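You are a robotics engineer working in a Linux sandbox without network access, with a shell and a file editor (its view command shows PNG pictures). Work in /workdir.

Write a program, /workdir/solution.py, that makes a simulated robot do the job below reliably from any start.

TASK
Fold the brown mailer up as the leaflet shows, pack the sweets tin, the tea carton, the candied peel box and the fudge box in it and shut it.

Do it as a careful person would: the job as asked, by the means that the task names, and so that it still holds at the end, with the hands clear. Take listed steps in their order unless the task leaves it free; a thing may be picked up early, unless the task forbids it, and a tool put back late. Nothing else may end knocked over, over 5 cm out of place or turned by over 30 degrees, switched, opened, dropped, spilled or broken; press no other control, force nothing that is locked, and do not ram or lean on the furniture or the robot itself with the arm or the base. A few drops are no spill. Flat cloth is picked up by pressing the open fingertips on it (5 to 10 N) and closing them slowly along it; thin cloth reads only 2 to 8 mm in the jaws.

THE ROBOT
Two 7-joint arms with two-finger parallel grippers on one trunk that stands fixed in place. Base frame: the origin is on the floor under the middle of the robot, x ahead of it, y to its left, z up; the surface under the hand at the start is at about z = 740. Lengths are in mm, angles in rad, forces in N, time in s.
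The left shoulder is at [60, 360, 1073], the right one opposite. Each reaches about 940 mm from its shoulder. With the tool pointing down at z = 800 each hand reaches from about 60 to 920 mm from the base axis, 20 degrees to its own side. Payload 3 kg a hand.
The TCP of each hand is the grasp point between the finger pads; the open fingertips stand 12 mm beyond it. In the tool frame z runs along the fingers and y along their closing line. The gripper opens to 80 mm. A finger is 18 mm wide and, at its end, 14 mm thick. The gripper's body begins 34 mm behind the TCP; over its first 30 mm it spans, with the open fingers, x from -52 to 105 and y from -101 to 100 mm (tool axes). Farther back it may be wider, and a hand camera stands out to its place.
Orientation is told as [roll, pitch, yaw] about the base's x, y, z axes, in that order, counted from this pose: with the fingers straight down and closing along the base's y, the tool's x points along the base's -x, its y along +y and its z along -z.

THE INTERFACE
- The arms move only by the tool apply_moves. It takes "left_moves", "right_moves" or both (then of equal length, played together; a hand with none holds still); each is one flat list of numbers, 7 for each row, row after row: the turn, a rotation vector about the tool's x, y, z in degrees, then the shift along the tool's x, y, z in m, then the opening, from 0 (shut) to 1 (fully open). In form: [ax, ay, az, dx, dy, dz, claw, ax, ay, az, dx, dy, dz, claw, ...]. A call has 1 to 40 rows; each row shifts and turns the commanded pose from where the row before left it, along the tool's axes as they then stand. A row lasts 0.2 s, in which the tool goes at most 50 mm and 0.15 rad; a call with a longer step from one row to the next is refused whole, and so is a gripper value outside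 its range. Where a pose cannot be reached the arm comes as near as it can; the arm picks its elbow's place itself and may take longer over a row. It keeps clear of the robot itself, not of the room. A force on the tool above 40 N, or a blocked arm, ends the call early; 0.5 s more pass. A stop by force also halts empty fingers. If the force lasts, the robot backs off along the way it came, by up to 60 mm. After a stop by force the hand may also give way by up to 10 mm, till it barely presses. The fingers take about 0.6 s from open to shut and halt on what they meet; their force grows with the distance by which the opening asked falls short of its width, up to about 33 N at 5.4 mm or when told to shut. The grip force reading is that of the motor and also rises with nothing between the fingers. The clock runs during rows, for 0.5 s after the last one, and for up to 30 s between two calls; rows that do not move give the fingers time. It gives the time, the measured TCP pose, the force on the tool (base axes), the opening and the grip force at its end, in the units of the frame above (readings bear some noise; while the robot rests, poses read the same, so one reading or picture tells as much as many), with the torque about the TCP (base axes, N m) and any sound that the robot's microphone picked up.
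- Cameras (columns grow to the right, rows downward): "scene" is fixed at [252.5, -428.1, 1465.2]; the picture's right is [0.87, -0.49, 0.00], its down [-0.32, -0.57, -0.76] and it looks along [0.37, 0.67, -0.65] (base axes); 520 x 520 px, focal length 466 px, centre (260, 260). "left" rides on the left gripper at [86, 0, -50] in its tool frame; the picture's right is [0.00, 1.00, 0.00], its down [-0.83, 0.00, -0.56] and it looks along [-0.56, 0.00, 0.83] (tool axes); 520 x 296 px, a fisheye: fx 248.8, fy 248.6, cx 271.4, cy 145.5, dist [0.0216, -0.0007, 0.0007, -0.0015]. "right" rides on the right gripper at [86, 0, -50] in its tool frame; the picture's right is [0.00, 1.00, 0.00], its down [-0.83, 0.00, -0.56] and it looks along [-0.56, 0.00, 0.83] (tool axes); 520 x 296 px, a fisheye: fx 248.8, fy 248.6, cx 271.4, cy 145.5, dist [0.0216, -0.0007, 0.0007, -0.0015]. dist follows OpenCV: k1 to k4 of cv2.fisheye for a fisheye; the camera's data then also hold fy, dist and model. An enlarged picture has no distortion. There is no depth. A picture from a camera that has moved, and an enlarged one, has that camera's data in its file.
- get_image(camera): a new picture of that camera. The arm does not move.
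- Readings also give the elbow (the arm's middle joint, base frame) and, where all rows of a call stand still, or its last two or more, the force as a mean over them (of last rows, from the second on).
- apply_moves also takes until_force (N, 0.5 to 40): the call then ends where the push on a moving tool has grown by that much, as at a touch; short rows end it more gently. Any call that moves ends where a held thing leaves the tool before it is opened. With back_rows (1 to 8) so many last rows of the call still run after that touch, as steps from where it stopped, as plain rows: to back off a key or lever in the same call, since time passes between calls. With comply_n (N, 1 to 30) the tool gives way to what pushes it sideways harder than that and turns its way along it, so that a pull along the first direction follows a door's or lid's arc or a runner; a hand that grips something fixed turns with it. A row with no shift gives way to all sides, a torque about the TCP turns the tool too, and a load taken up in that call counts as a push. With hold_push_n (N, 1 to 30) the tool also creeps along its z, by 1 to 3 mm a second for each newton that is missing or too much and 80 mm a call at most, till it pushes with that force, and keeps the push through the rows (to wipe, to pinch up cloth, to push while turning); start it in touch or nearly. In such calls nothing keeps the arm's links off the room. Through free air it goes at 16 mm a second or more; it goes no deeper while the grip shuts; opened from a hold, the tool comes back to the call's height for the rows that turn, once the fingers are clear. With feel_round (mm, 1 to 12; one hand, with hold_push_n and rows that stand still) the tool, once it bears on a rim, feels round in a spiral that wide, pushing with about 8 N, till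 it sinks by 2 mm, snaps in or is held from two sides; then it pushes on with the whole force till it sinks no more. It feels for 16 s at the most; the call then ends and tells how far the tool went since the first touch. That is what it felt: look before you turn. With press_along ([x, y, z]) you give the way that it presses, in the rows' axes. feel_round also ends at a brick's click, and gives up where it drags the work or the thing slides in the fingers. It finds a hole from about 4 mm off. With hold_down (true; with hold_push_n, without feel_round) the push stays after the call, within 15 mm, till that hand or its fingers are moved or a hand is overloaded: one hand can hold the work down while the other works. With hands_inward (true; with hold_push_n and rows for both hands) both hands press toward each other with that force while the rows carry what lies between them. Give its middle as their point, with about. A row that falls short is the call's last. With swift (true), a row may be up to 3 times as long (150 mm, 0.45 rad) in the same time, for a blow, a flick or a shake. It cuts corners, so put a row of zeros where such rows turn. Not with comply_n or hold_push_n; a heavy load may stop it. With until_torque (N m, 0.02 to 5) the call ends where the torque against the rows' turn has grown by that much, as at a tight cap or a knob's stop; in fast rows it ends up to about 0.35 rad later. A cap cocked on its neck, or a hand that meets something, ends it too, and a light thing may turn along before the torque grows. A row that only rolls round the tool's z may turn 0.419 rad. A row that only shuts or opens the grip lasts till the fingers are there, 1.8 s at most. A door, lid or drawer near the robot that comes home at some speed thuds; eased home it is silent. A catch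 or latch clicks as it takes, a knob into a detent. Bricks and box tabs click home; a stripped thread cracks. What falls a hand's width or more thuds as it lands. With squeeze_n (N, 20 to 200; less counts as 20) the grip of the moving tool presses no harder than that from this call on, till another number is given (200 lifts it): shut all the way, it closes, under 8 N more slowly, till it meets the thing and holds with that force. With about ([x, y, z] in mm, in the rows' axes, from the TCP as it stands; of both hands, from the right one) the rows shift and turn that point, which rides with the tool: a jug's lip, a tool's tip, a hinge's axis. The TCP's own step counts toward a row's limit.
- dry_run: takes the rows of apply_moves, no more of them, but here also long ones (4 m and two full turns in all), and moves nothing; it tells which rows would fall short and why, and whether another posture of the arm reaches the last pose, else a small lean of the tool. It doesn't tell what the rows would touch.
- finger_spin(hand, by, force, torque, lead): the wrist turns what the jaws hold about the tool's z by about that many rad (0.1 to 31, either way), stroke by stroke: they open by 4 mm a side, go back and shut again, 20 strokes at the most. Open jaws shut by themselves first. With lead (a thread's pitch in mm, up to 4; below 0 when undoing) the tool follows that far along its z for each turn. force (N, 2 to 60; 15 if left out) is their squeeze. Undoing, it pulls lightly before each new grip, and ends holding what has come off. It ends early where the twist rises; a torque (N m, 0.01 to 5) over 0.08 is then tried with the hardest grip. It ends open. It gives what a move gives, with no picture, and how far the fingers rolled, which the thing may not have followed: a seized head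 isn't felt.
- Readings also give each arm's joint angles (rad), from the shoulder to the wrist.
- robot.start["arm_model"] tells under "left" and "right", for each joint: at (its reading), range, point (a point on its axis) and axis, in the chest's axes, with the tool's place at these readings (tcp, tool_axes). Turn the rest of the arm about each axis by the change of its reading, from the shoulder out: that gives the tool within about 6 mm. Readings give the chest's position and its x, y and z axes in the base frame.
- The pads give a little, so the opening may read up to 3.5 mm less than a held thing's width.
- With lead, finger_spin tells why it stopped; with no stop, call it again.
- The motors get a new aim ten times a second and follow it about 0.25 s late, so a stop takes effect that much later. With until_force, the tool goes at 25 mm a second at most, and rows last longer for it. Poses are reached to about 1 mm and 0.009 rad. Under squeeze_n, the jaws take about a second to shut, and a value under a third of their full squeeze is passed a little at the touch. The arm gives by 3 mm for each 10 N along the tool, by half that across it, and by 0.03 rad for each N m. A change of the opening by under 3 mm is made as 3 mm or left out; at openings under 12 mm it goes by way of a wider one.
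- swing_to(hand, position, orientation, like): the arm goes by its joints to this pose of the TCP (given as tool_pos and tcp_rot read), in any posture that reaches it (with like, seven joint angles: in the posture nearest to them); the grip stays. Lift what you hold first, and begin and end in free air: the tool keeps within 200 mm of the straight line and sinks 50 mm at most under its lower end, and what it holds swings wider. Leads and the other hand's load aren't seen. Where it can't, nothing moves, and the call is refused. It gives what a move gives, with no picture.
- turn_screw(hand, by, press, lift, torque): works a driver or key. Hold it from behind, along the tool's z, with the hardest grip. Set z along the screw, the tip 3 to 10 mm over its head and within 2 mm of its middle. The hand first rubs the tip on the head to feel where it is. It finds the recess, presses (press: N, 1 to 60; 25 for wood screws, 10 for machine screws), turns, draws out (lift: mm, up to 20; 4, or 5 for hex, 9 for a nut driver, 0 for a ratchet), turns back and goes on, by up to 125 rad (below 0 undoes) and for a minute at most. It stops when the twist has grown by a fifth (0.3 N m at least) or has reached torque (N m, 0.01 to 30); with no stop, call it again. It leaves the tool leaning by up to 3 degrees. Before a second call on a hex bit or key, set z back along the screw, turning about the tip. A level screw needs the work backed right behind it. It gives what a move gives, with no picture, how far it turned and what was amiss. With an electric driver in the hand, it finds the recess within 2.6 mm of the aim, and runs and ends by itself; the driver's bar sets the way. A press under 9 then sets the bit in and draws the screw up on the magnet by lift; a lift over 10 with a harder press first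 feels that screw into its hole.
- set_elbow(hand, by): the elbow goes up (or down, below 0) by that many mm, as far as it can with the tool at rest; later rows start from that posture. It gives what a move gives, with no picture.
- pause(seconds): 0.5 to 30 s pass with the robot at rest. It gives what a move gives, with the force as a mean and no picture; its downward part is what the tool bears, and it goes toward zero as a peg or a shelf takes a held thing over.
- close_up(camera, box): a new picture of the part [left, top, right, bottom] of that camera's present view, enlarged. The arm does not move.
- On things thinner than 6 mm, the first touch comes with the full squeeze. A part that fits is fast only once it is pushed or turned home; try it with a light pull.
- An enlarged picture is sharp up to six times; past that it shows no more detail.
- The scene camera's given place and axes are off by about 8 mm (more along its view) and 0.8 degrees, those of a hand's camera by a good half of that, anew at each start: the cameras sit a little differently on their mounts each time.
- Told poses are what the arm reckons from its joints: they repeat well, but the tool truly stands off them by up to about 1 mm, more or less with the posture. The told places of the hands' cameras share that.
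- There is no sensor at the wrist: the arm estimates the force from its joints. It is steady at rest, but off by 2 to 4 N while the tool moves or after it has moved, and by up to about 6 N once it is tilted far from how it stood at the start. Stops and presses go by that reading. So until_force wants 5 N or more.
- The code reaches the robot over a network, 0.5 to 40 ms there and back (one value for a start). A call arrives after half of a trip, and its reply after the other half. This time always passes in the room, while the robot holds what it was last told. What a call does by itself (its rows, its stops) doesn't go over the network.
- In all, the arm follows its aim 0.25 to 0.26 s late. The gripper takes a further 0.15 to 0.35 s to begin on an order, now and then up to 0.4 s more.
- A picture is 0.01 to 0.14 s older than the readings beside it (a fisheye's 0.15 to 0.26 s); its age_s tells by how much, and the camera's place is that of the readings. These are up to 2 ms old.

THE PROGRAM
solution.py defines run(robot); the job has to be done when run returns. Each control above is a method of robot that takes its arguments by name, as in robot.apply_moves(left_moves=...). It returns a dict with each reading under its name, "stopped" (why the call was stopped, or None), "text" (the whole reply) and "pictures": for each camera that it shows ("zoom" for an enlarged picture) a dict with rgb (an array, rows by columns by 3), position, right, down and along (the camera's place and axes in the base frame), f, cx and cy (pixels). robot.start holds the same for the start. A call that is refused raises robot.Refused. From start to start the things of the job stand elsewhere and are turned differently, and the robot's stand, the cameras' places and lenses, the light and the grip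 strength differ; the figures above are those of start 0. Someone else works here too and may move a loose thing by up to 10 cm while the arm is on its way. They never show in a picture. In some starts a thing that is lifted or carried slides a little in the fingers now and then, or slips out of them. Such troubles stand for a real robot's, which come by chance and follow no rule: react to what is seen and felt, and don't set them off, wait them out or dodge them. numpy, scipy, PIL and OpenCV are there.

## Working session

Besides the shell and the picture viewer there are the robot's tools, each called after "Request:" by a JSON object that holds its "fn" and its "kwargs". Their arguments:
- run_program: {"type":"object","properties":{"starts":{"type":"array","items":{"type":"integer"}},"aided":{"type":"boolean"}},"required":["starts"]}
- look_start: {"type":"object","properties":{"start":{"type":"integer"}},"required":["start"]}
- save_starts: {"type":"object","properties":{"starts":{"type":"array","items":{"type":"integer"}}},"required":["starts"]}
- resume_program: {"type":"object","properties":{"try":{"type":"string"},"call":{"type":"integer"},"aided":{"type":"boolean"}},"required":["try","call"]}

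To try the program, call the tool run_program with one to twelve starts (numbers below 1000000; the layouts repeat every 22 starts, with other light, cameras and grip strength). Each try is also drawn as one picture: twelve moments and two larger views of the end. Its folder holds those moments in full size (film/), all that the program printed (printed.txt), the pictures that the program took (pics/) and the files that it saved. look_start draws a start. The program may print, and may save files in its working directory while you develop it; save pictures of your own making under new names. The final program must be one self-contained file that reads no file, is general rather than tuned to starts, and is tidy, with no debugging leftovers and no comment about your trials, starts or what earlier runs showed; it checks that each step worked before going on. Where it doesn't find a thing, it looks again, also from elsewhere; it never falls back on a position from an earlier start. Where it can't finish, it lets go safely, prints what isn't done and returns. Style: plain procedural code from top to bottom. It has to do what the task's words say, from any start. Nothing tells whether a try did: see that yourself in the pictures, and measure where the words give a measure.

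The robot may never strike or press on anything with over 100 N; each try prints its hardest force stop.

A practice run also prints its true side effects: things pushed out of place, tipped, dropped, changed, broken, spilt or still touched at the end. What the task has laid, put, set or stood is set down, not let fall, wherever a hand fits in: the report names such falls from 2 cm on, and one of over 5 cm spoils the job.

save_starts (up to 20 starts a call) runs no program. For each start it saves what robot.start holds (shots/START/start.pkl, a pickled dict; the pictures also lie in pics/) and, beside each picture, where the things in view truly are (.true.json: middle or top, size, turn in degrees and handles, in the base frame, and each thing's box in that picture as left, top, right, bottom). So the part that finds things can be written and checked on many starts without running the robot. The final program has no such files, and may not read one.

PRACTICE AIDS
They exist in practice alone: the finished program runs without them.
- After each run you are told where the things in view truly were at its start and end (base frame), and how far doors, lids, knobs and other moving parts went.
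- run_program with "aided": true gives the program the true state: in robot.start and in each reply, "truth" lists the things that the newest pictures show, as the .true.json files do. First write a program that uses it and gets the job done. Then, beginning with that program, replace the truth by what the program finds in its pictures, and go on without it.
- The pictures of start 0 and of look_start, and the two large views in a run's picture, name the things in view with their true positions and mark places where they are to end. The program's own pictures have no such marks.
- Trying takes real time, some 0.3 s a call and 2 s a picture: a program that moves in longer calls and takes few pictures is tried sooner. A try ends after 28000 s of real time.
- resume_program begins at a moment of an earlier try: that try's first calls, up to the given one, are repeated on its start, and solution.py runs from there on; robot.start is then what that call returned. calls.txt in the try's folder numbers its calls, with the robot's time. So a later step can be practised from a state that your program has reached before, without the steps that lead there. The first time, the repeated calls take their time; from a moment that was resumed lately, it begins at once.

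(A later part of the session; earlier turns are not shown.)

```bash
cd /workdir; cat src/a_head.py src/b_arms.py
```

```text
"""Folds the brown mailer as its leaflet shows, packs the four goods in it and shuts it.

Lengths are in mm and angles in degrees, but for the arms' joints (rad). The mailer's frame has its origin
on the table under the middle of its base, x toward its right side wall, y toward its lid and z up.
"""
from collections import namedtuple
from itertools import product
from types import SimpleNamespace

import cv2
import numpy as np
from scipy import ndimage
from scipy.spatial import cKDTree
from scipy.spatial.transform import Rotation

TABLE = 740.0
HANDS = ('left', 'right')
CAMERAS = ('left', 'right', 'scene')
OTHER = {'left': 'right', 'right': 'left'}
SIDE = {'left': -1, 'right': 1}
DOWN = np.diag([-1.0, 1.0, -1.0])

# Length, width and height of each of the goods, and its colour as log(red / green), log(blue / green).
GOODS = {
    'sweets tin': ((70, 46, 20), (0.12, -1.1)),
    'tea carton': ((76, 46, 20), (-0.40, -0.55)),
    'candied peel box': ((76, 44, 19), (0.42, -0.50)),
    'fudge box': ((72, 44, 20), (-0.27, 0.30)),
}
TABLE_HUE = np.array([-0.045, 0.03])
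CARD_HUE = np.array([0.16, -0.255])
# The map of the table: its ranges along the table's x and y, and the size of a cell.
MAP = (-300, 800), (-700, 900), 4

# The flat blank. Each panel has a parent, a point and the axis of its crease, and an outline.
PANELS = {
    'base': (None, (0, 0), (0, 0), [(-93, -59), (93, -59), (93, 59), (-93, 59)]),
    'front wall': ('base', (0, -59), (-1, 0), [(-90, -120.5), (90, -120.5), (90, -59), (-90, -59)]),
    'back wall': ('base', (0, 59), (1, 0), [(-90, 59), (90, 59), (90, 122), (-90, 122)]),
    'lid': ('back wall', (0, 122), (1, 0), [(-82, 122), (82, 122), (82, 237), (-82, 237)]),
    'tuck': ('lid', (0, 237), (1, 0), [(-77.5, 237), (77.5, 237), (77.5, 272), (71, 288), (55, 294),
                                       (-55, 294), (-71, 288), (-77.5, 272)]),
}
RIGHT_PANELS = {
    'front ear': ('front wall', 90, [(90, -118.5), (118, -116.5), (143.5, -103), (143.5, -65), (140, -61.5),
                                     (90, -61.5)]),
    'back ear': ('back wall', 90, [(90, 61.5), (140, 61.5), (143.5, 65), (143.5, 104), (118, 117.5), (90, 120)]),
    'outer wall': ('base', 93, [(93, -60.5), (156, -60.5), (156, 60.5), (93, 60.5)]),
    'wall top': ('outer wall', 156, [(156, -58), (163, -58), (163, 58), (156, 58)]),
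    'inner wall': ('wall top', 163, [(163, -56), (222, -53), (222, 53), (163, 56)]),
    'wing': ('lid', 82, [(82, 124), (93, 142), (102, 152), (114, 162), (135.5, 174), (135.5, 212), (82, 231)]),
}
PANELS.update({
    f'{hand} {name}': (f'{hand} {parent}' if parent in RIGHT_PANELS else parent, (side * x, 0), (0, -side),
                       [(side * u, v) for u, v in outline][::side])
    for hand, side in SIDE.items() for name, (parent, x, outline) in RIGHT_PANELS.items()})

# Where a shut finger fits into the corners of the blank's right side, with the way out; and the pairs that enclose it.
CORNERS = {'front': ((153.7, -75.7), -45), 'back': ((153.7, 75.7), 45), 'notch': ((109.5, 134.4), 21),
           'tuck': ((87.7, 252.2), 45)}
CORNER_PAIRS = [('notch', 'notch')] + [pair for corner in ('back', 'notch', 'tuck')
                                       for pair in (('front', corner), (corner, 'front'))]
# The least, the usual and the greatest angle at which each crease rests once it is folded.
GOALS = {'front wall': (72, 90, 120), 'back wall': (60, 80, 115), 'back ear': (58, 80, 135), 'front ear': (58, 85, 135),
         'outer wall': (82, 90, 100), 'wall top': (50, 80, 110), 'inner wall': (70, 100, 130), 'wing': (85, 94, 130),
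         'tuck': (36, 52, 130), 'lid': (83, 90, 100)}
# What the opening reads with one layer of card in the fingers, and with a side wall that is rolled over.
CARD, DOUBLE_WALL = (1.2, 5.5), (7, 15)

Pose = namedtuple('Pose', 'T gap')
Stroke = namedtuple('Stroke', 'paths step pause holds', defaults=(0, None))
Step = namedtuple('Step', 'name strokes hands creases')
S = SimpleNamespace()


class Trouble(Exception):
    """A step did not go as it should."""


class Slip(Trouble):
    """What a hand held has left its fingers."""


# ---------------------------------------------------------------- geometry

def cs(angle):
    return np.cos(np.radians(angle)), np.sin(np.radians(angle))


def turn(axis, angle):
    """Rotation matrix about a unit axis."""
    c, s = cs(angle)
    x, y, z = axis
    cross = np.array([[0, -z, y], [z, 0, -x], [-y, x, 0]])
    return np.eye(3) + s * cross + (1 - c) * cross @ cross


def rx(angle):
    return turn((1, 0, 0), angle)


def ry(angle):
    return turn((0, 1, 0), angle)


def rz(angle):
    return turn((0, 0, 1), angle)


def frame(rotation, origin):
    T = np.eye(4)
    T[:3, :3], T[:3, 3] = rotation, origin
    return T


def flat(x, y, yaw):
    """A frame that lies on the table."""
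    return frame(rz(yaw), (x, y, TABLE))


def heading(T):
    return np.degrees(np.arctan2(T[1, 0], T[0, 0]))


def pivot(point, rotation):
    point = np.array(point, float)
    return frame(rotation, point - rotation @ point)


def carry(T, points):
    return np.asarray(points, float) @ T[:3, :3].T + T[:3, 3]


def seen_from(T, points):
    return (np.asarray(points, float) - T[:3, 3]) @ T[:3, :3]


def unit(vectors):
    return vectors / (np.linalg.norm(vectors, axis=-1, keepdims=True) + 1e-9)


def wrap(angle, period=360):
    return (angle + period / 2) % period - period / 2


def blend(A, B, t):
    spin = Rotation.from_matrix(A[:3, :3].T @ B[:3, :3]).as_rotvec()
    return frame(A[:3, :3] @ Rotation.from_rotvec(spin * t).as_matrix(), A[:3, 3] * (1 - t) + B[:3, 3] * t)


def steps_between(A, B, step, spin):
    angle = np.arccos(np.clip((np.trace(A[:3, :3].T @ B[:3, :3]) - 1) / 2, -1, 1))
    return max(1, int(np.ceil(max(np.linalg.norm(A[:3, 3] - B[:3, 3]) / step, angle / spin) - 1e-3)))


def slab(outline, half):
    """A flat piece: points along its outline with their tangents, and the half planes of its hull."""
    corners = np.array(outline, float)
    points, tangents = [], []
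    for a, b in zip(corners, np.roll(corners, -1, 0)):
        n = max(1, int(np.linalg.norm(b - a) / 5))
        points += [[*(a + (b - a) * (i + 0.5) / n), half] for i in range(n)]
        tangents += [[*unit(b - a), 0]] * n
    hull = cv2.convexHull(corners.astype(np.float32))[:, 0].astype(float)
    normals = unit(np.roll(hull, -1, 0) - hull)[:, ::-1] * (1, -1)
    return SimpleNamespace(points=np.array(points), tangents=np.array(tangents), half=half, corners=corners,
                           normals=normals, limits=(normals * hull).sum(1))


SLABS = {name: slab(panel[3], 1.5) for name, panel in PANELS.items()}
SLABS.update({name: slab(np.array([(-1, -1), (1, -1), (1, 1), (-1, 1)]) * size[:2] / 2, size[2] / 2)
              for name, (size, _) in GOODS.items()})


def pieces(state):
    """The frames of a thing's flat pieces. A state holds its name, its place and its creases' angles."""
    root = frame(rz(state['yaw']), (state['x'], state['y'], TABLE + state.get('z', 0)))
    if state['name'] in GOODS:
        return {state['name']: root}
    frames = {}
    for name, (parent, point, axis, _) in PANELS.items():
        frames[name] = frames[parent] if parent else root
        if state.get(name):
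            frames[name] = frames[name] @ pivot((*point, 1.5), turn((*axis, 0), state[name]))
    return frames


def place(state=None):
    """The frame under a thing; the mailer's if none is named."""
    state = state or S.mailer
    return flat(state['x'], state['y'], state['yaw'])


def surface(state, spacing=14):
    """Points spread over a thing's flat pieces."""
    clouds = []
    for name, T in pieces(state).items():
        piece = SLABS[name]
        low, high = piece.corners.min(0), piece.corners.max(0)
        inner = np.mgrid[low[0]:high[0]:spacing, low[1]:high[1]:spacing].reshape(2, -1).T
        inner = inner[(inner @ piece.normals.T < piece.limits).all(1)]
        clouds.append(carry(T, np.vstack([piece.points[::2], np.c_[inner, np.full(len(inner), piece.half)]])))
    return np.vstack(clouds)


def tips(x, y, z, yaw=0, tx=0, ty=0, gap=0):
    """A hand's pose by the middle between its fingertips, in the mailer's frame.

    At yaw 0 its camera is toward the front and the fingers close along x; tx leans it to the front, ty to the right.
    """
    R = rx(tx) @ ry(ty) @ rz(yaw + 90) @ DOWN
    return Pose(frame(R, np.array([x, y, z]) - 12 * R[:, 2]), gap)


def moved(T, pose):
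    return Pose(T @ pose.T, pose.gap)


def shifted(pose, x=0, y=0, z=0):
    return moved(frame(np.eye(3), (x, y, z)), pose)


def backed(pose, distance):
    return Pose(pose.T @ frame(np.eye(3), (0, 0, -distance)), pose.gap)


def opened(pose, gap):
    return Pose(pose.T, gap)


def within(T):
    """Turns poses that are given in the frame T into poses in the mailer's frame."""
    return np.linalg.inv(place()) @ T


def dense(path, step=30, spin=0.12):
    poses = path[:1]
    for a, b in zip(path, path[1:]):
        poses += between(a, b, steps_between(a.T, b.T, step, spin))
    return poses


def between(a, b, count):
    return [Pose(blend(a.T, b.T, t), a.gap + (b.gap - a.gap) * t) for t in np.arange(1, count + 1) / count]


# ---------------------------------------------------------------- the arms

def load_arms(start):
    S.arms = {}
    for hand in HANDS:
        arm = SimpleNamespace(**{key: np.array(value, float) for key, value in start['arm_model'][hand].items()})
        arm.axis = unit(arm.axis)
        arm.cross = np.cross(np.eye(3), arm.axis[:, None])
        arm.tool_axes = Rotation.from_matrix(arm.tool_axes.T).as_matrix()
        arm.point, arm.tcp = arm.point + start['chest position'], arm.tcp + start['chest position']
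        S.arms[hand] = arm


def forward(hand, joints):
    """For rows of joint angles: the tool's axes and place, and each joint's point and axis."""
    arm = S.arms[hand]
    angles = (joints - arm.at)[..., None, None]
    turns = np.eye(3) + np.sin(angles) * arm.cross + (1 - np.cos(angles)) * (arm.cross @ arm.cross)
    R, t = np.tile(np.eye(3), (len(joints), 1, 1)), np.zeros((len(joints), 3))
    points, axes = np.zeros((2, len(joints), 7, 3))
    for i in range(7):
        points[:, i], axes[:, i] = R @ arm.point[i] + t, R @ arm.axis[i]
        R = R @ turns[:, i]
        t = points[:, i] - R @ arm.point[i]
    tcp = R @ arm.tcp + t
    slope = np.concatenate([np.cross(axes, tcp[:, None] - points) / 1000, axes], 2)
    return SimpleNamespace(R=R @ arm.tool_axes, tcp=tcp, points=points, axes=axes, slope=slope)


def follow(hand, joints, T, rounds=3):
    """Takes postures to a nearby pose by the least change. Gives them with their shape and what error is left."""
    for _ in range(rounds):
        shape = forward(hand, joints)
        error = np.c_[(T[:3, 3] - shape.tcp) / 1000, 0.5 * np.cross(shape.R, T[:3, :3], axis=-2).sum(2)]
        normal = shape.slope.transpose(0, 2, 1) @ shape.slope + 1e-4 * np.eye(6)
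        joints = joints + np.clip((shape.slope @ np.linalg.solve(normal, error[..., None]))[..., 0], -0.5, 0.5)
    return joints, shape, np.linalg.norm(error, axis=1)


def postures(hand, T):
    """The arm's elbow-up postures for one pose."""
    arm = S.arms[hand]
    bearing = np.arctan2(*(T[:2, 3] - arm.point[0, :2])[::-1])
    roll = wrap(SIDE[hand] * (bearing - np.arctan2(-T[1, 0], -T[0, 0])) + np.pi / 4, 2 * np.pi) - np.pi / 4
    joints = np.tile([SIDE[hand] * bearing, 0.5, 0, 2.1, 0, 0.8, roll], (2, 1))
    shape = forward(hand, joints)
    for pose in dense([Pose(frame(shape.R[0], shape.tcp[0]), 0), Pose(T, 0)], 50, 0.15):
        joints = follow(hand, joints, pose.T, 2)[0]
    low, high = arm.range.T
    found, way, going = [], np.outer((1, -1), np.eye(7)[0]), np.ones(2, bool)
    for _ in range(28):
        joints, shape, error = follow(hand, joints, T)
        going &= shape.points[:, 3, 2] > 1100
        turned = wrap(joints - (low + high) / 2, 2 * np.pi) + (low + high) / 2
        found += list(turned[going & (error < 3e-3) & (np.minimum(turned - low, high - turned) > 0.03).all(1)])
        idle = np.linalg.svd(shape.slope)[0][..., -1]
        way = idle * np.sign((idle * way).sum(1, keepdims=True))
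        joints = joints + 0.25 * way
    return np.array(found).reshape(-1, 7)


def hand_balls(R, tcp, gap):
    """Balls that cover a hand: their middles and radii."""
    balls = [(0, k * (gap / 2 + out), up, radius) for k in (-1, 1) for out, up, radius in ((7, 10, 10), (13, 32, 14))]
    balls += [(0, y, up, radius) for y in (-76, -38, 0, 38, 76) for up, radius in ((73, 28), (100, 31))]
    balls += [(89, 0, 78, 24), (58, 0, 110, 22), (-41, 0, 76, 20), (-36, 36, 146, 30), (-36, -36, 146, 30)]
    balls = np.array(balls + [(0, 0, up, 48) for up in (160, 205, 255)])
    local = balls[:, :3] * (1, 1, -1) + (0, 0, 12)
    return local @ np.swapaxes(R, -1, -2) + tcp[..., None, :], balls[:, 3]


def arm_balls(hand, shape):
    """Balls that cover an arm from the middle of its upper arm to its wrist."""
    shoulder, elbow, wrist = (shape.points[:, i] for i in (1, 3, 5))
    along, bracket = unit(elbow - wrist), SIDE[hand] * shape.axes[:, 5]
    balls = [((shoulder + 2 * elbow) / 3, 70), (elbow + 45 * shape.axes[:, 3], 68), (elbow - 45 * shape.axes[:, 3], 68)]
    balls += [(wrist + up * along + out * bracket, radius) for up, out, radius in (
        (300, 0, 62), (220, 0, 60), (150, 65, 42), (80, 82, 38), (0, 70, 52), (0, 0, 54))]
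    return np.stack([ball[0] for ball in balls], 1), np.array([ball[1] for ball in balls], float)


def whole_arm(hand, shape, gap):
    parts = arm_balls(hand, shape), hand_balls(shape.R, shape.tcp, gap)
    return np.concatenate([part[0] for part in parts], 1), np.concatenate([part[1] for part in parts])


def joints_now(hand):
    return np.array([S.reply[f'{hand}_joint angles']])


def arm_now(hand):
    middles, radii = whole_arm(hand, forward(hand, joints_now(hand)), S.gap[hand])
    return middles[0], radii


def on_map(distance, points):
    """A map's values under the given points."""
    cells = (seen_from(S.table, points)[..., :2] - (MAP[0][0], MAP[1][0])) / MAP[2] + 0.5
    return distance[tuple(np.moveaxis(np.clip(cells, 0, np.array(distance.shape) - 1).astype(int), -1, 0))]


def room_gap(points, layers=None):
    """How far points are from the wall and from what stands on the table."""
    gap = np.full(points.shape[:-1], 300.0)
    for height, distance in (S.layers[name] for name in layers or S.layers):
        gap = np.minimum(gap, np.hypot(on_map(distance, points), np.maximum(0, points[..., 2] - TABLE - height)))
    return gap


def crowding(hand, mailer=None, company=True):
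    """A function that tells for rows of balls how far they cut into the margin that all else should be given."""
    card = cKDTree(surface(mailer or S.mailer))
    others, other_radii = arm_now(OTHER[hand])

    def depth(middles, radii):
        gap = np.minimum(np.minimum(room_gap(middles), card.query(middles)[0]), middles[..., 2] - TABLE + 10)
        if company:
            apart = np.linalg.norm(middles[..., None, :] - others, axis=-1) - other_radii
            gap = np.minimum(gap, apart.min(-1) - 5)
        return np.maximum(0, 28 + radii - gap).max(-1)
    return depth


def strain(hand, joints, path, depth):
    """For each starting posture, the worst that a path in the base frame asks of the arm. Under 1 is easy."""
    low, high = S.arms[hand].range.T
    worst = np.zeros(len(joints))
    for pose in path:
        before = joints
        joints, shape, error = follow(hand, joints, pose.T)
        elbow = shape.points[:, 3]
        inward = np.minimum(170 + SIDE[hand] * elbow[:, 1], 330 - np.hypot(elbow[:, 0], elbow[:, 1]))
        costs = (40 * (np.maximum(0, 0.3 - np.minimum(joints - low, high - joints)) ** 2).sum(1),
                 10 * np.maximum(0, np.abs(joints - before).max(1) - 0.2), 400 * np.maximum(0, error - 0.003),
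                 10 * np.maximum(0, 0.75 - joints[:, 3]) ** 2,
                 (np.maximum(0, inward) / 70) ** 2, (np.maximum(0, 1130 - elbow[:, 2]) / 80) ** 2,
                 (np.maximum(0, -SIDE[hand] * elbow[:, 1] - 430) / 90) ** 2,
                 (depth(*arm_balls(hand, shape)) / 15) ** 2)
        worst = np.maximum(worst, sum(costs))
    return worst


def ranked_postures(hand, path, mailer=None, company=True):
    """The postures in which the arm can begin a path, each with its strain, the easiest first."""
    poses = dense([moved(place(mailer), pose) for pose in path])
    joints = postures(hand, poses[0].T)
    if not len(joints):
        return []
    costs = strain(hand, joints, poses, crowding(hand, mailer, company))
    return sorted(zip(costs, joints), key=lambda option: option[0])


def ease(hand, path, mailer=None, company=True):
    options = ranked_postures(hand, path, mailer, company)
    return options[0][0] if options else np.inf


def measured(hand):
    R = Rotation.from_euler('xyz', S.reply[f'{hand}_tcp_rot']).as_matrix() @ DOWN
    return frame(R, S.reply[f'{hand}_tool_pos'])


def here(hand):
    """The pose that the hand was last told, in the mailer's frame."""
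    return Pose(within(S.aim[hand]), S.gap[hand])


def wait(seconds):
    S.reply = S.robot.pause(seconds=seconds)


def row(a, b):
    change = np.linalg.inv(a.T) @ b.T
    spin = Rotation.from_matrix(change[:3, :3]).as_rotvec(degrees=True)
    return [float(v) for v in (*spin, *change[:3, 3] / 1000, np.clip(b.gap / 80, 0, 1))]


def move(paths, step=40, spin=0.14, touch=None):
    """Takes hands along their paths together, step mm a row. With touch (N), tells whether one met something."""
    poses = {hand: [Pose(S.aim[hand], S.gap[hand])] for hand in paths}
    for i in range(max(map(len, paths.values()))):
        goals = {hand: moved(place(), path[min(i, len(path) - 1)]) for hand, path in paths.items()}
        count = max(steps_between(poses[hand][-1].T, goals[hand].T, step, spin) for hand in paths)
        for hand in paths:
            poses[hand] += between(poses[hand][-1], goals[hand], count)
    for first in range(0, len(poses[hand]) - 1, 40):
        part = {hand: poses[hand][first:first + 41] for hand in paths}
        rows = {f'{hand}_moves': sum(map(row, part[hand], part[hand][1:]), []) for hand in paths}
        S.reply = S.robot.apply_moves(**rows, **({'until_force': touch} if touch else {}))
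        S.clicks += str(S.reply.get('heard')).count('click')
        for hand in paths:
            S.aim[hand], S.gap[hand] = part[hand][-1]
        if S.reply['stopped']:
            return halt(part)
        for hand in paths:
            short = np.linalg.norm(measured(hand)[:3, 3] - S.aim[hand][:3, 3])
            if short > 6 + 0.7 * np.linalg.norm(S.reply[f'{hand}_force']):
                S.aim[hand] = measured(hand)
                raise Trouble(f'the {hand} hand fell short by {short:.0f} mm')
    return False


def halt(poses):
    """Takes note of where a call was stopped. A touch that was asked for is no trouble."""
    why = S.reply['stopped']
    touched = 'as was asked' in why
    for hand in HANDS:
        S.aim[hand] = measured(hand)
        if hand in poses:
            nearest = min(dense(poses[hand], 0.5), key=lambda p: np.linalg.norm((p.T - S.aim[hand])[:3, 3]))
            S.gap[hand] = nearest.gap
            if touched:
                S.aim[hand] = nearest.T
    if touched:
        return True
    raise (Slip if 'left the tool' in why else Trouble)(why.split(';')[0])


def grip(hand, gap=0):
    """Opens or shuts the fingers in place. Gives the opening that they reach."""
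    move({hand: [opened(here(hand), gap)] * 2})
    return S.reply[f'{hand}_opening']


def climb(hand, joints, T, heights):
    """The postures that an arm takes as its tool goes straight up, and how far it can go."""
    steps = [joints]
    low, high = S.arms[hand].range.T
    for height in heights[1:]:
        joints, _, error = follow(hand, joints, frame(np.eye(3), (0, 0, height)) @ T)
        if error[0] > 0.004 or (np.minimum(joints - low, high - joints) < 0.05).any():
            break
        steps.append(joints)
    return np.vstack(steps)


def routes(hand, goal, T, gap, depth):
    """Ways from here to a posture: up, across by the joints and down. Each with its cost and its two heights."""
    heights = np.arange(0, 281, 40)
    ends = climb(hand, joints_now(hand), S.aim[hand], heights), climb(hand, goal[None], T, heights)
    near = [depth(*whole_arm(hand, forward(hand, end), width)) for end, width in zip(ends, (S.gap[hand], gap))]
    allowed = max(near[0][0], near[1][0])
    for i in range(0, len(ends[0]), 2):
        for j in range(0, len(ends[1]), 2):
            across = np.linspace(ends[0][i], ends[1][j], 4 + int(np.abs(ends[0][i] - ends[1][j]).max() / 0.08))
            worst = depth(*whole_arm(hand, forward(hand, across), S.gap[hand]))
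            lifts = max(near[0][:i + 1].max(), near[1][:j + 1].max())
            cost = (np.maximum(worst.max(), lifts - allowed) / 12) ** 2 + worst.mean() / 8
            yield cost + 0.02 * (i + j) + 0.04 * np.abs(across[-1] - across[0]).sum(), heights[i], heights[j], ends[1][j]


def stage(hand, path, company=True, limit=12):
    """Brings a hand to the beginning of a path, in the posture that suits the whole of it."""
    T, depth = place() @ path[0].T, crowding(hand)
    options = [(cost + route[0], *route[1:]) for cost, joints in ranked_postures(hand, path, None, company)[:6]
               if cost < limit for route in routes(hand, joints, T, path[0].gap, depth)]
    for cost, rise, drop, joints in sorted(options, key=lambda option: option[0])[:4]:
        if cost > limit + 8:
            break
        if rise:
            move({hand: [shifted(here(hand), z=rise)]}, 48)
        top = frame(np.eye(3), (0, 0, drop)) @ T
        try:
            S.reply = S.robot.swing_to(hand=hand, position=top[:3, 3].tolist(), like=joints.tolist(),
                                       orientation=Rotation.from_matrix(top[:3, :3] @ DOWN).as_euler('xyz').tolist())
        except S.robot.Refused:
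            continue
        S.aim[hand] = top
        if S.reply['stopped']:
            halt({})
        if drop or S.gap[hand] != path[0].gap:
            move({hand: [opened(here(hand), path[0].gap), path[0]]}, 48)
        return
    raise Trouble(f'the {hand} hand has no clear way to its next place')
```

```bash
cd /workdir; cat src/c_see.py src/d_room.py
```

```text
# ---------------------------------------------------------------- pictures

def make_view(camera, picture):
    """A picture with its colours split into hue, set right for the camera's cast, and brightness."""
    log = np.log(picture['rgb'].astype(np.float32) + 8)
    hue = cv2.GaussianBlur(log[..., (0, 2)] - log[..., 1:2], (0, 0), 0.6)
    light = log.mean(2)
    if camera not in S.cast:
        S.cast[camera] = np.median(hue[(np.abs(hue).max(2) < 0.22) & (light > 4.1)], 0) - TABLE_HUE / 4
    usable = cv2.erode((light > 2.7).astype(np.float32), np.ones((3, 3)))
    if camera in HANDS:
        for u, v, reach in ((picture['cx'] + k * (18 + 1.2 * S.gap[camera]), 243, 40) for k in (-1, 1)):
            cv2.circle(usable, (int(u), v), reach, 0, -1)
        usable[245:] = 0
    view = SimpleNamespace(camera=camera, picture=picture, hue=(hue - S.cast[camera]).astype(np.float32),
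                           light=light, usable=usable, likeness={},
                           axes=np.array([picture[k] for k in ('right', 'down', 'along')]).T)
    for hand in set(HANDS) - {camera}:
        middles, radii = arm_now(hand)
        ahead = seen_from(eye(view), middles)
        sizes = 1.15 * picture['f'] * radii / np.maximum(ahead[:, 2], radii)
        for pixel, size, depth in zip(project(view, middles), sizes, ahead[:, 2]):
            if depth > 60:
                cv2.circle(usable, (int(pixel[0]), int(pixel[1])), int(size), 0, -1)
    return view


def take(camera, points=None):
    """A new view; the scene camera's is enlarged to the given points."""
    if points is None:
        return make_view(camera, S.robot.get_image(camera=camera)['pictures'][camera])
    pixels = project(S.scene, points)
    size = S.scene.light.shape[::-1]
    half = min(np.ptp(pixels, axis=0).max() / 2 + 15, min(size) / 2)
    middle = np.clip((pixels.min(0) + pixels.max(0)) / 2, half, np.array(size) - half)
    box = [int(v) for v in (*(middle - half), *(middle + half))]
    return make_view(camera, S.robot.close_up(camera=camera, box=box)['pictures']['zoom'])


def likeness(view, name):
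    """How much each pixel has the colour of the card or of one of the goods, from 0 to 1."""
    if name not in view.likeness:
        line = (GOODS[name][1] if name in GOODS else CARD_HUE) - TABLE_HUE
        size = np.linalg.norm(line)
        along = (view.hue - TABLE_HUE) @ line / size ** 2
        across = np.abs((view.hue - TABLE_HUE) @ (line[1], -line[0])) / size ** 2
        if name in GOODS:
            like = np.clip(along / 0.6, 0, 1) * np.clip(3 - 8 * across / (np.abs(along) + 0.2), 0, 1)
        else:
            like = np.clip(np.minimum(along, 6 - 2.5 * along), 0, 1) * np.clip(3 - 6 * across, 0, 1)
        view.likeness[name] = like.astype(np.float32)
    return view.likeness[name]


def eye(view, mounts=None):
    """The camera's frame, with the error of its mount taken out."""
    error = (mounts or S.mounts)[view.camera]
    T = frame(view.axes, view.picture['position'])
    return T @ frame(rx(error[3]) @ ry(error[4]) @ rz(error[5]), error[:3])


def project(view, points, mounts=None):
    picture = view.picture
    p = seen_from(eye(view, mounts), points)
    radius = np.hypot(p[..., 0], p[..., 1]) + 1e-9
    angle = np.arctan2(radius, p[..., 2])
    if picture.get('model') == 'fisheye':
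        bent = np.minimum(angle, 1.5)
        bent = bent * (1 + sum(k * bent ** (2 * i + 2) for i, k in enumerate(picture['dist'])))
    else:
        bent = np.tan(np.minimum(angle, 1.5))
    focal = np.array([picture['f'], picture.get('fy', picture['f'])])
    return p[..., :2] * (bent / radius)[..., None] * focal + (picture['cx'] - 0.5, picture['cy'] - 0.5)


def sample(image, pixels):
    return cv2.remap(image, np.atleast_3d(pixels).reshape(len(pixels), -1, 2).astype(np.float32), None,
                     cv2.INTER_LINEAR)


def first_hit(frames, origin, rays):
    """For each ray, how far it goes till it meets one of the pieces."""
    nearest = np.full(len(rays), np.inf)
    for name, T in frames.items():
        piece = SLABS[name]
        start, ways = seen_from(T, origin), rays @ T[:3, :3]
        far = (piece.half - start[2]) / np.where(np.abs(ways[:, 2]) < 1e-6, 1e-6, ways[:, 2])
        inside = ((start[:2] + far[:, None] * ways[:, :2]) @ piece.normals.T < piece.limits + 0.5).all(1)
        nearest = np.where(inside & (far > 0), np.minimum(nearest, far), nearest)
    return nearest


def rim(view, state, only=None):
    """The edges of a thing as a view would show them: points, outward ways, and which are its silhouette."""
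    frames = pieces(state)
    origin = eye(view)[:3, 3]
    names, local, points, ways = [], [], [], []
    for name in only or frames:
        piece, T = SLABS[name], frames[name]
        start = seen_from(T, origin)
        way = unit(np.cross(piece.tangents, piece.points - start))
        way *= np.sign(np.cross(piece.tangents, (0, 0, 1))[:, None] @ way[..., None] + 1e-9)[:, 0]
        edge = piece.points + np.sign(way) * (0, 0, piece.half)
        names += [name] * len(edge)
        local.append(edge)
        points.append(carry(T, edge))
        ways.append(way @ T[:3, :3].T)
    names, local, points, ways = np.array(names), np.vstack(local), np.vstack(points), np.vstack(ways)
    depth = np.linalg.norm(points - origin, axis=1)
    pixels = project(view, points)
    across = project(view, points + ways) - pixels
    scale = np.linalg.norm(across, axis=1)
    beyond = first_hit(frames, origin, unit(points + 4 * ways - origin))
    shown = (first_hit(frames, origin, unit(points - origin)) > depth - 6) & (scale > 0.05)
    shown &= sample(view.usable, pixels)[:, 0] > 0.9
    return SimpleNamespace(names=names[shown], local=local[shown], pixels=pixels[shown], scale=scale[shown],
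                           across=unit(across[shown]), free=np.isinf(beyond[shown]),
                           step=np.abs(beyond - depth)[shown] > 12)


def measure(view, state, reach):
    """Where the picture has the silhouette's edges, searched within reach of where the state puts them."""
    edges = rim(view, state)
    pixels, across, scale = edges.pixels[edges.free], edges.across[edges.free], edges.scale[edges.free]
    if not len(pixels):
        return None
    span = np.maximum(reach * scale, 2.5)[:, None]
    offsets = np.arange(-int(span.max()) - 4, int(span.max()) + 5)
    along = pixels[:, None] + offsets[:, None] * across[:, None]
    profile = sample(likeness(view, state['name']), along)
    drop = ndimage.correlate1d(profile, np.array([1, 1, 1, 0, -1, -1, -1]) / 3, mode='nearest')
    drop *= ndimage.minimum_filter1d(sample(view.usable, along), 7) > 0.9
    best = np.argmax(drop * np.exp(-0.5 * (offsets / span) ** 2) * (np.abs(offsets) <= span), 1)
    for _ in range(3):
        best = np.clip(best, 1, len(offsets) - 2)
        a, b, c = around = np.array([drop[np.arange(len(best)), best + k] for k in (-1, 0, 1)])
        peak, best = best, best + around.argmax(0) - 1
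    shift = offsets[peak] + np.clip(0.5 * (a - c) / np.minimum(a - 2 * b + c, -1e-3), -0.5, 0.5)
    return SimpleNamespace(view=view, names=edges.names[edges.free], local=edges.local[edges.free], scale=scale,
                           across=across, found=pixels + shift[:, None] * across, weight=np.where(b > 0.2, b, 0))


def misfit(marks, state, mounts):
    """How many pixels each measured edge lies off the model."""
    frames = pieces(state)
    errors = []
    for mark in marks:
        points = np.zeros_like(mark.local)
        for name, T in frames.items():
            points[mark.names == name] = carry(T, mark.local[mark.names == name])
        errors.append(((project(mark.view, points, mounts) - mark.found) * mark.across).sum(1))
    return np.concatenate(errors)


def fit(views, state, spread, reaches=(12, 6, 3, 2), cameras=()):
    """Fits a thing's outline to the pictures. Spread names what is free, and how uncertain it is.

    The mounts of the given cameras are fitted along with it. Gives the new state and how many mm of the
    outline the pictures bear out, with the share of the outline in view that this is.
    """
    keys = list(spread)
    sigma = np.concatenate([list(spread.values())] + [[6] * 3 + [0.6] * 3 if camera == 'scene' else
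                                                      [3.5] * 3 + [0.4] * 3 for camera in cameras])

    def unpack(x):
        values = x * sigma
        mounts = dict(zip(cameras, values[len(keys):].reshape(-1, 6)))
        return {**state, **{key: state.get(key, 0) + v for key, v in zip(keys, values)}}, {**S.mounts, **mounts}

    x = np.concatenate([np.zeros(len(keys))] + [S.mounts[camera] for camera in cameras]) / sigma
    for reach in reaches:
        now, S.mounts = unpack(x)
        marks = [mark for mark in (measure(view, now, reach) for view in views) if mark]
        if not marks:
            return state, 0, 0
        weight, scale = (np.concatenate([getattr(mark, key) for mark in marks]) for key in ('weight', 'scale'))
        error = misfit(marks, *unpack(x))
        slope = np.array([misfit(marks, *unpack(x + 0.01 * e)) - error for e in np.eye(len(x))]).T / 0.01
        for _ in range(4):
            trust = weight / (1 + (error / np.maximum(0.7, reach * scale / 3)) ** 2) / 9
            change = -np.linalg.solve(slope.T * trust @ slope + np.eye(len(x)), slope.T @ (trust * error) + x)
            x, error = x + change, error + slope @ change
    now, S.mounts = unpack(x)
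    good = (weight > 0) & (np.abs(error) < np.maximum(1.2, 1.5 * scale))
    return now, 5 * good.sum(), good.mean()


def table_grid(T, x_range, y_range, cell, z=0):
    """Points over a part of the table, as rows along the frame's x and columns along its y."""
    x, y = np.meshgrid(np.arange(*x_range, cell), np.arange(*y_range, cell), indexing='ij')
    return carry(T, np.dstack([x, y, np.full(x.shape, z)]))


def from_above(views, images, points):
    """The mean of the views' images at the given points, and how many views show each point."""
    total = count = 0
    for view, image in zip(views, images):
        pixels = project(view, points)
        shown = sample(view.usable, pixels) > 0.9
        total, count = total + shown * sample(image.astype(np.float32), pixels), count + shown
    return total / np.maximum(count, 1), count


def footprint(state, T, x_range, y_range, cell):
    """A mask of what a thing covers, on the grid of table_grid."""
    mask = np.zeros((len(np.arange(*x_range, cell)), len(np.arange(*y_range, cell))), np.uint8)
    for name, piece in pieces(state).items():
        corners = SLABS[name].corners
        corners = seen_from(T, carry(piece, np.c_[corners, np.zeros(len(corners))]))[:, :2]
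        cv2.fillPoly(mask, [np.int32(16 * (corners - (x_range[0], y_range[0]))[:, ::-1] / cell)], 1, shift=4)
    return mask


def search(views, name, T, grid, allowed=None):
    """Where on a grid a thing's outline best matches its colour. Gives its state and the match, 1 at best."""
    half, ring, height, period = (72, 16, 16, 180) if name in GOODS else (330, 30, 3, 360)
    cell = grid[2]
    like, count = from_above(views, [likeness(view, name) ** 2 for view in views], table_grid(T, *grid, height))
    like = np.pad((2 * like - 1) * (count > 0), half // cell).astype(np.float32)
    best = -np.inf
    for yaw in range(0, period, 4):
        state = dict(name=name, x=0, y=0, yaw=yaw)
        mask = footprint(state, flat(0, 0, 0), (-half, half + 1), (-half, half + 1), cell)
        template = 2.0 * mask - cv2.dilate(mask, np.ones((2 * ring // cell + 1,) * 2))
        match = cv2.matchTemplate(like, np.float32(template / np.abs(template).sum()), cv2.TM_CCORR)
        _, score, _, (j, i) = cv2.minMaxLoc(match, allowed)
        if score > best:
            best = score
            at = T @ frame(rz(yaw), (grid[0][0] + i * cell, grid[1][0] + j * cell, 0))
    return dict(name=name, x=at[0, 3], y=at[1, 3], yaw=heading(at)), best


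# ---------------------------------------------------------------- the room

def find_table(views):
    """The table's frame: its origin on the front edge, where the floor's colour ends, and x across that edge."""
    cell, x_range, y_range = 5, (-100, 1000), (-900, 900)
    points = table_grid(flat(0, 0, 0), x_range, y_range, cell)
    bare = cv2.dilate(footprint(S.mailer, flat(0, 0, 0), x_range, y_range, cell), np.ones((9, 9))) == 0
    slopes = np.zeros((2, *bare.shape))
    for view in views:
        floor, shown = from_above([view], [np.minimum(1, 2 * likeness(view, 'mailer'))], points)
        slopes += np.gradient(cv2.GaussianBlur(floor, (0, 0), 1)) * ndimage.binary_erosion(bare & (shown > 0), None, 3)
    best = -np.inf
    for yaw in np.arange(-75, 75, 0.5):
        way = np.array(cs(yaw))
        bins = np.maximum(0, points[..., :2] @ way / 3).astype(int)
        drop = ndimage.gaussian_filter1d(np.bincount(bins.ravel(), -np.tensordot(way, slopes, 1).ravel()), 2)
        drop = drop[40:int(way @ (S.mailer['x'], S.mailer['y']) / 3)]
        if len(drop) and drop.max() > best:
            best, table = drop.max(), flat(*way * (3 * (np.argmax(drop) + 40.5)), yaw)
    return table


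def distances(mask):
    return ndimage.distance_transform_edt(~mask) * MAP[2] if mask.any() else np.full(mask.shape, 999.0)


def off_table(views):
    """A map of how far the hue is from that of the table round the blank; NaN where no view shows it."""
    points = table_grid(S.table, *MAP)
    near = distances(footprint(S.mailer, S.table, *MAP) > 0)
    ring = (near > 15) & (near < 90) & (seen_from(S.table, points)[..., 0] > 20)
    maps = []
    for view in views:
        pixels = project(view, points)
        hue, shown = sample(view.hue, pixels), sample(view.usable, pixels) > 0.9
        table = hue[ring & shown & (np.abs(hue).max(2) < 0.15)]
        if len(table) > 100:
            maps.append(np.ma.array(hue - np.median(table, 0), mask=np.dstack([~shown] * 2)))
    hue = np.ma.median(np.ma.array(maps), 0).filled(np.nan)
    return hue[..., 0] - hue[..., 1], np.abs(hue).max(2)


def map_room(views):
    """Maps the wall at the table's end, and the tall and the low things on the table. Finds the goods."""
    warmth, tint = off_table(views)
    u, v = np.moveaxis(seen_from(S.table, table_grid(S.table, *MAP))[..., :2], -1, 0)
    profile = np.percentile(np.nan_to_num(warmth, nan=0.06)[(u[:, 0] > 20) & (u[:, 0] < 450)], 35, axis=0)
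    rise = np.roll(ndimage.minimum_filter1d(profile, 15), -9) - np.roll(ndimage.median_filter(profile, 7), 5)
    rise[(v[0] < seen_from(S.table, place()[:3, 3])[1] + 200) | (v[0] > MAP[1][1] - 60)] = 0
    beyond = v >= (v[0, np.argmax(rise > 0.9 * rise.max())] + 4 if rise.max() > 0.03 else np.inf)
    top = (u > 15) & (distances(beyond) > 15) & (distances(footprint(S.mailer, S.table, *MAP) > 0) > 10)
    pale = ndimage.binary_opening(top & ~(tint < 0.055) & ~(tint > 0.17), np.ones((6, 6)))
    taken = ndimage.binary_opening(top & ~(tint < 0.065), np.ones((2, 2)))
    tall = taken & (distances(pale) < 50)
    S.layers = dict(wall=(2000, distances(beyond)), tall=(350, distances(tall)))
    S.free = np.uint8((u > 0) & ~beyond & ~tall)
    S.goods = {}
    for name in GOODS:
        find_goods(views, name)
    blobs = ndimage.label(taken & ~tall & (S.layers['goods'][1] > 16))[0]
    S.layers['low'] = (55, distances((blobs > 0) & (np.bincount(blobs.ravel())[blobs] > 160)))


def find_goods(views, name):
    """Searches the table for one of the goods and notes its place. Tells whether the pictures show it."""
    state, match = search(views, name, S.table, MAP, S.free)
    if match > 0.35:
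        S.goods[name] = fit(views, state, dict(x=8, y=8, yaw=10), (10, 6, 3, 2))[0]
    map_goods()
    return match > 0.35


def map_goods():
    covered = sum((footprint(state, S.table, *MAP) for state in S.goods.values()), np.zeros_like(S.free))
    S.layers['goods'] = (22, distances(covered > 0))


def easiest(hand, paths, bias=0.3):
    """Of paths in order of preference, the one that suits the arm best."""
    best, chosen = np.inf, paths[0]
    for i, path in enumerate(paths):
        if bias * i < best:
            cost = ease(hand, path) + bias * i
            if cost < best:
                best, chosen = cost, path
    return chosen


def look_from(hand, pose):
    """Takes a hand to a pose, or as near to it as suits its arm."""
    shoulder = seen_from(place(), S.arms[hand].point[0])
    way = unit((shoulder - pose.T[:3, 3]) * (1, 1, 0))
    stage(hand, easiest(hand, [[shifted(pose, *way * pull)] for pull in (0, 60, -60, 120, -120, 180)]))


def survey():
    """Finds the blank and looks at the table from several sides, which also shows how the cameras sit."""
    views = [make_view(camera, picture) for camera, picture in S.robot.start['pictures'].items()]
    S.scene = next(view for view in views if view.camera == 'scene')
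    S.mailer = search(views, 'mailer', flat(0, 0, 0), ((100, 1050), (-750, 750), 6))[0]
    S.mailer = fit(views, S.mailer, dict(x=30, y=30, yaw=10), (30, 20, 12, 6, 3), CAMERAS)[0]
    middle = carry(place(), (0, 55, 0))
    ahead = within(flat(*middle[:2], np.degrees(np.arctan2(middle[1], middle[0])) * 0.8 - 96))
    for where in (lambda side: tips(side * 170, -170, 340, 0, -19, gap=80),
                  lambda side: tips(side * 190, -30, 230, side * 90, gap=80)):
        for hand in sorted(HANDS, key=lambda hand: np.linalg.norm(S.aim[hand][:2, 3] - middle[:2])):
            look_from(hand, moved(ahead, where(SIDE[hand])))
        wait(0.5)
        views += [take(hand) for hand in HANDS]
    views.append(take('scene', surface(S.mailer)))
    return views
```

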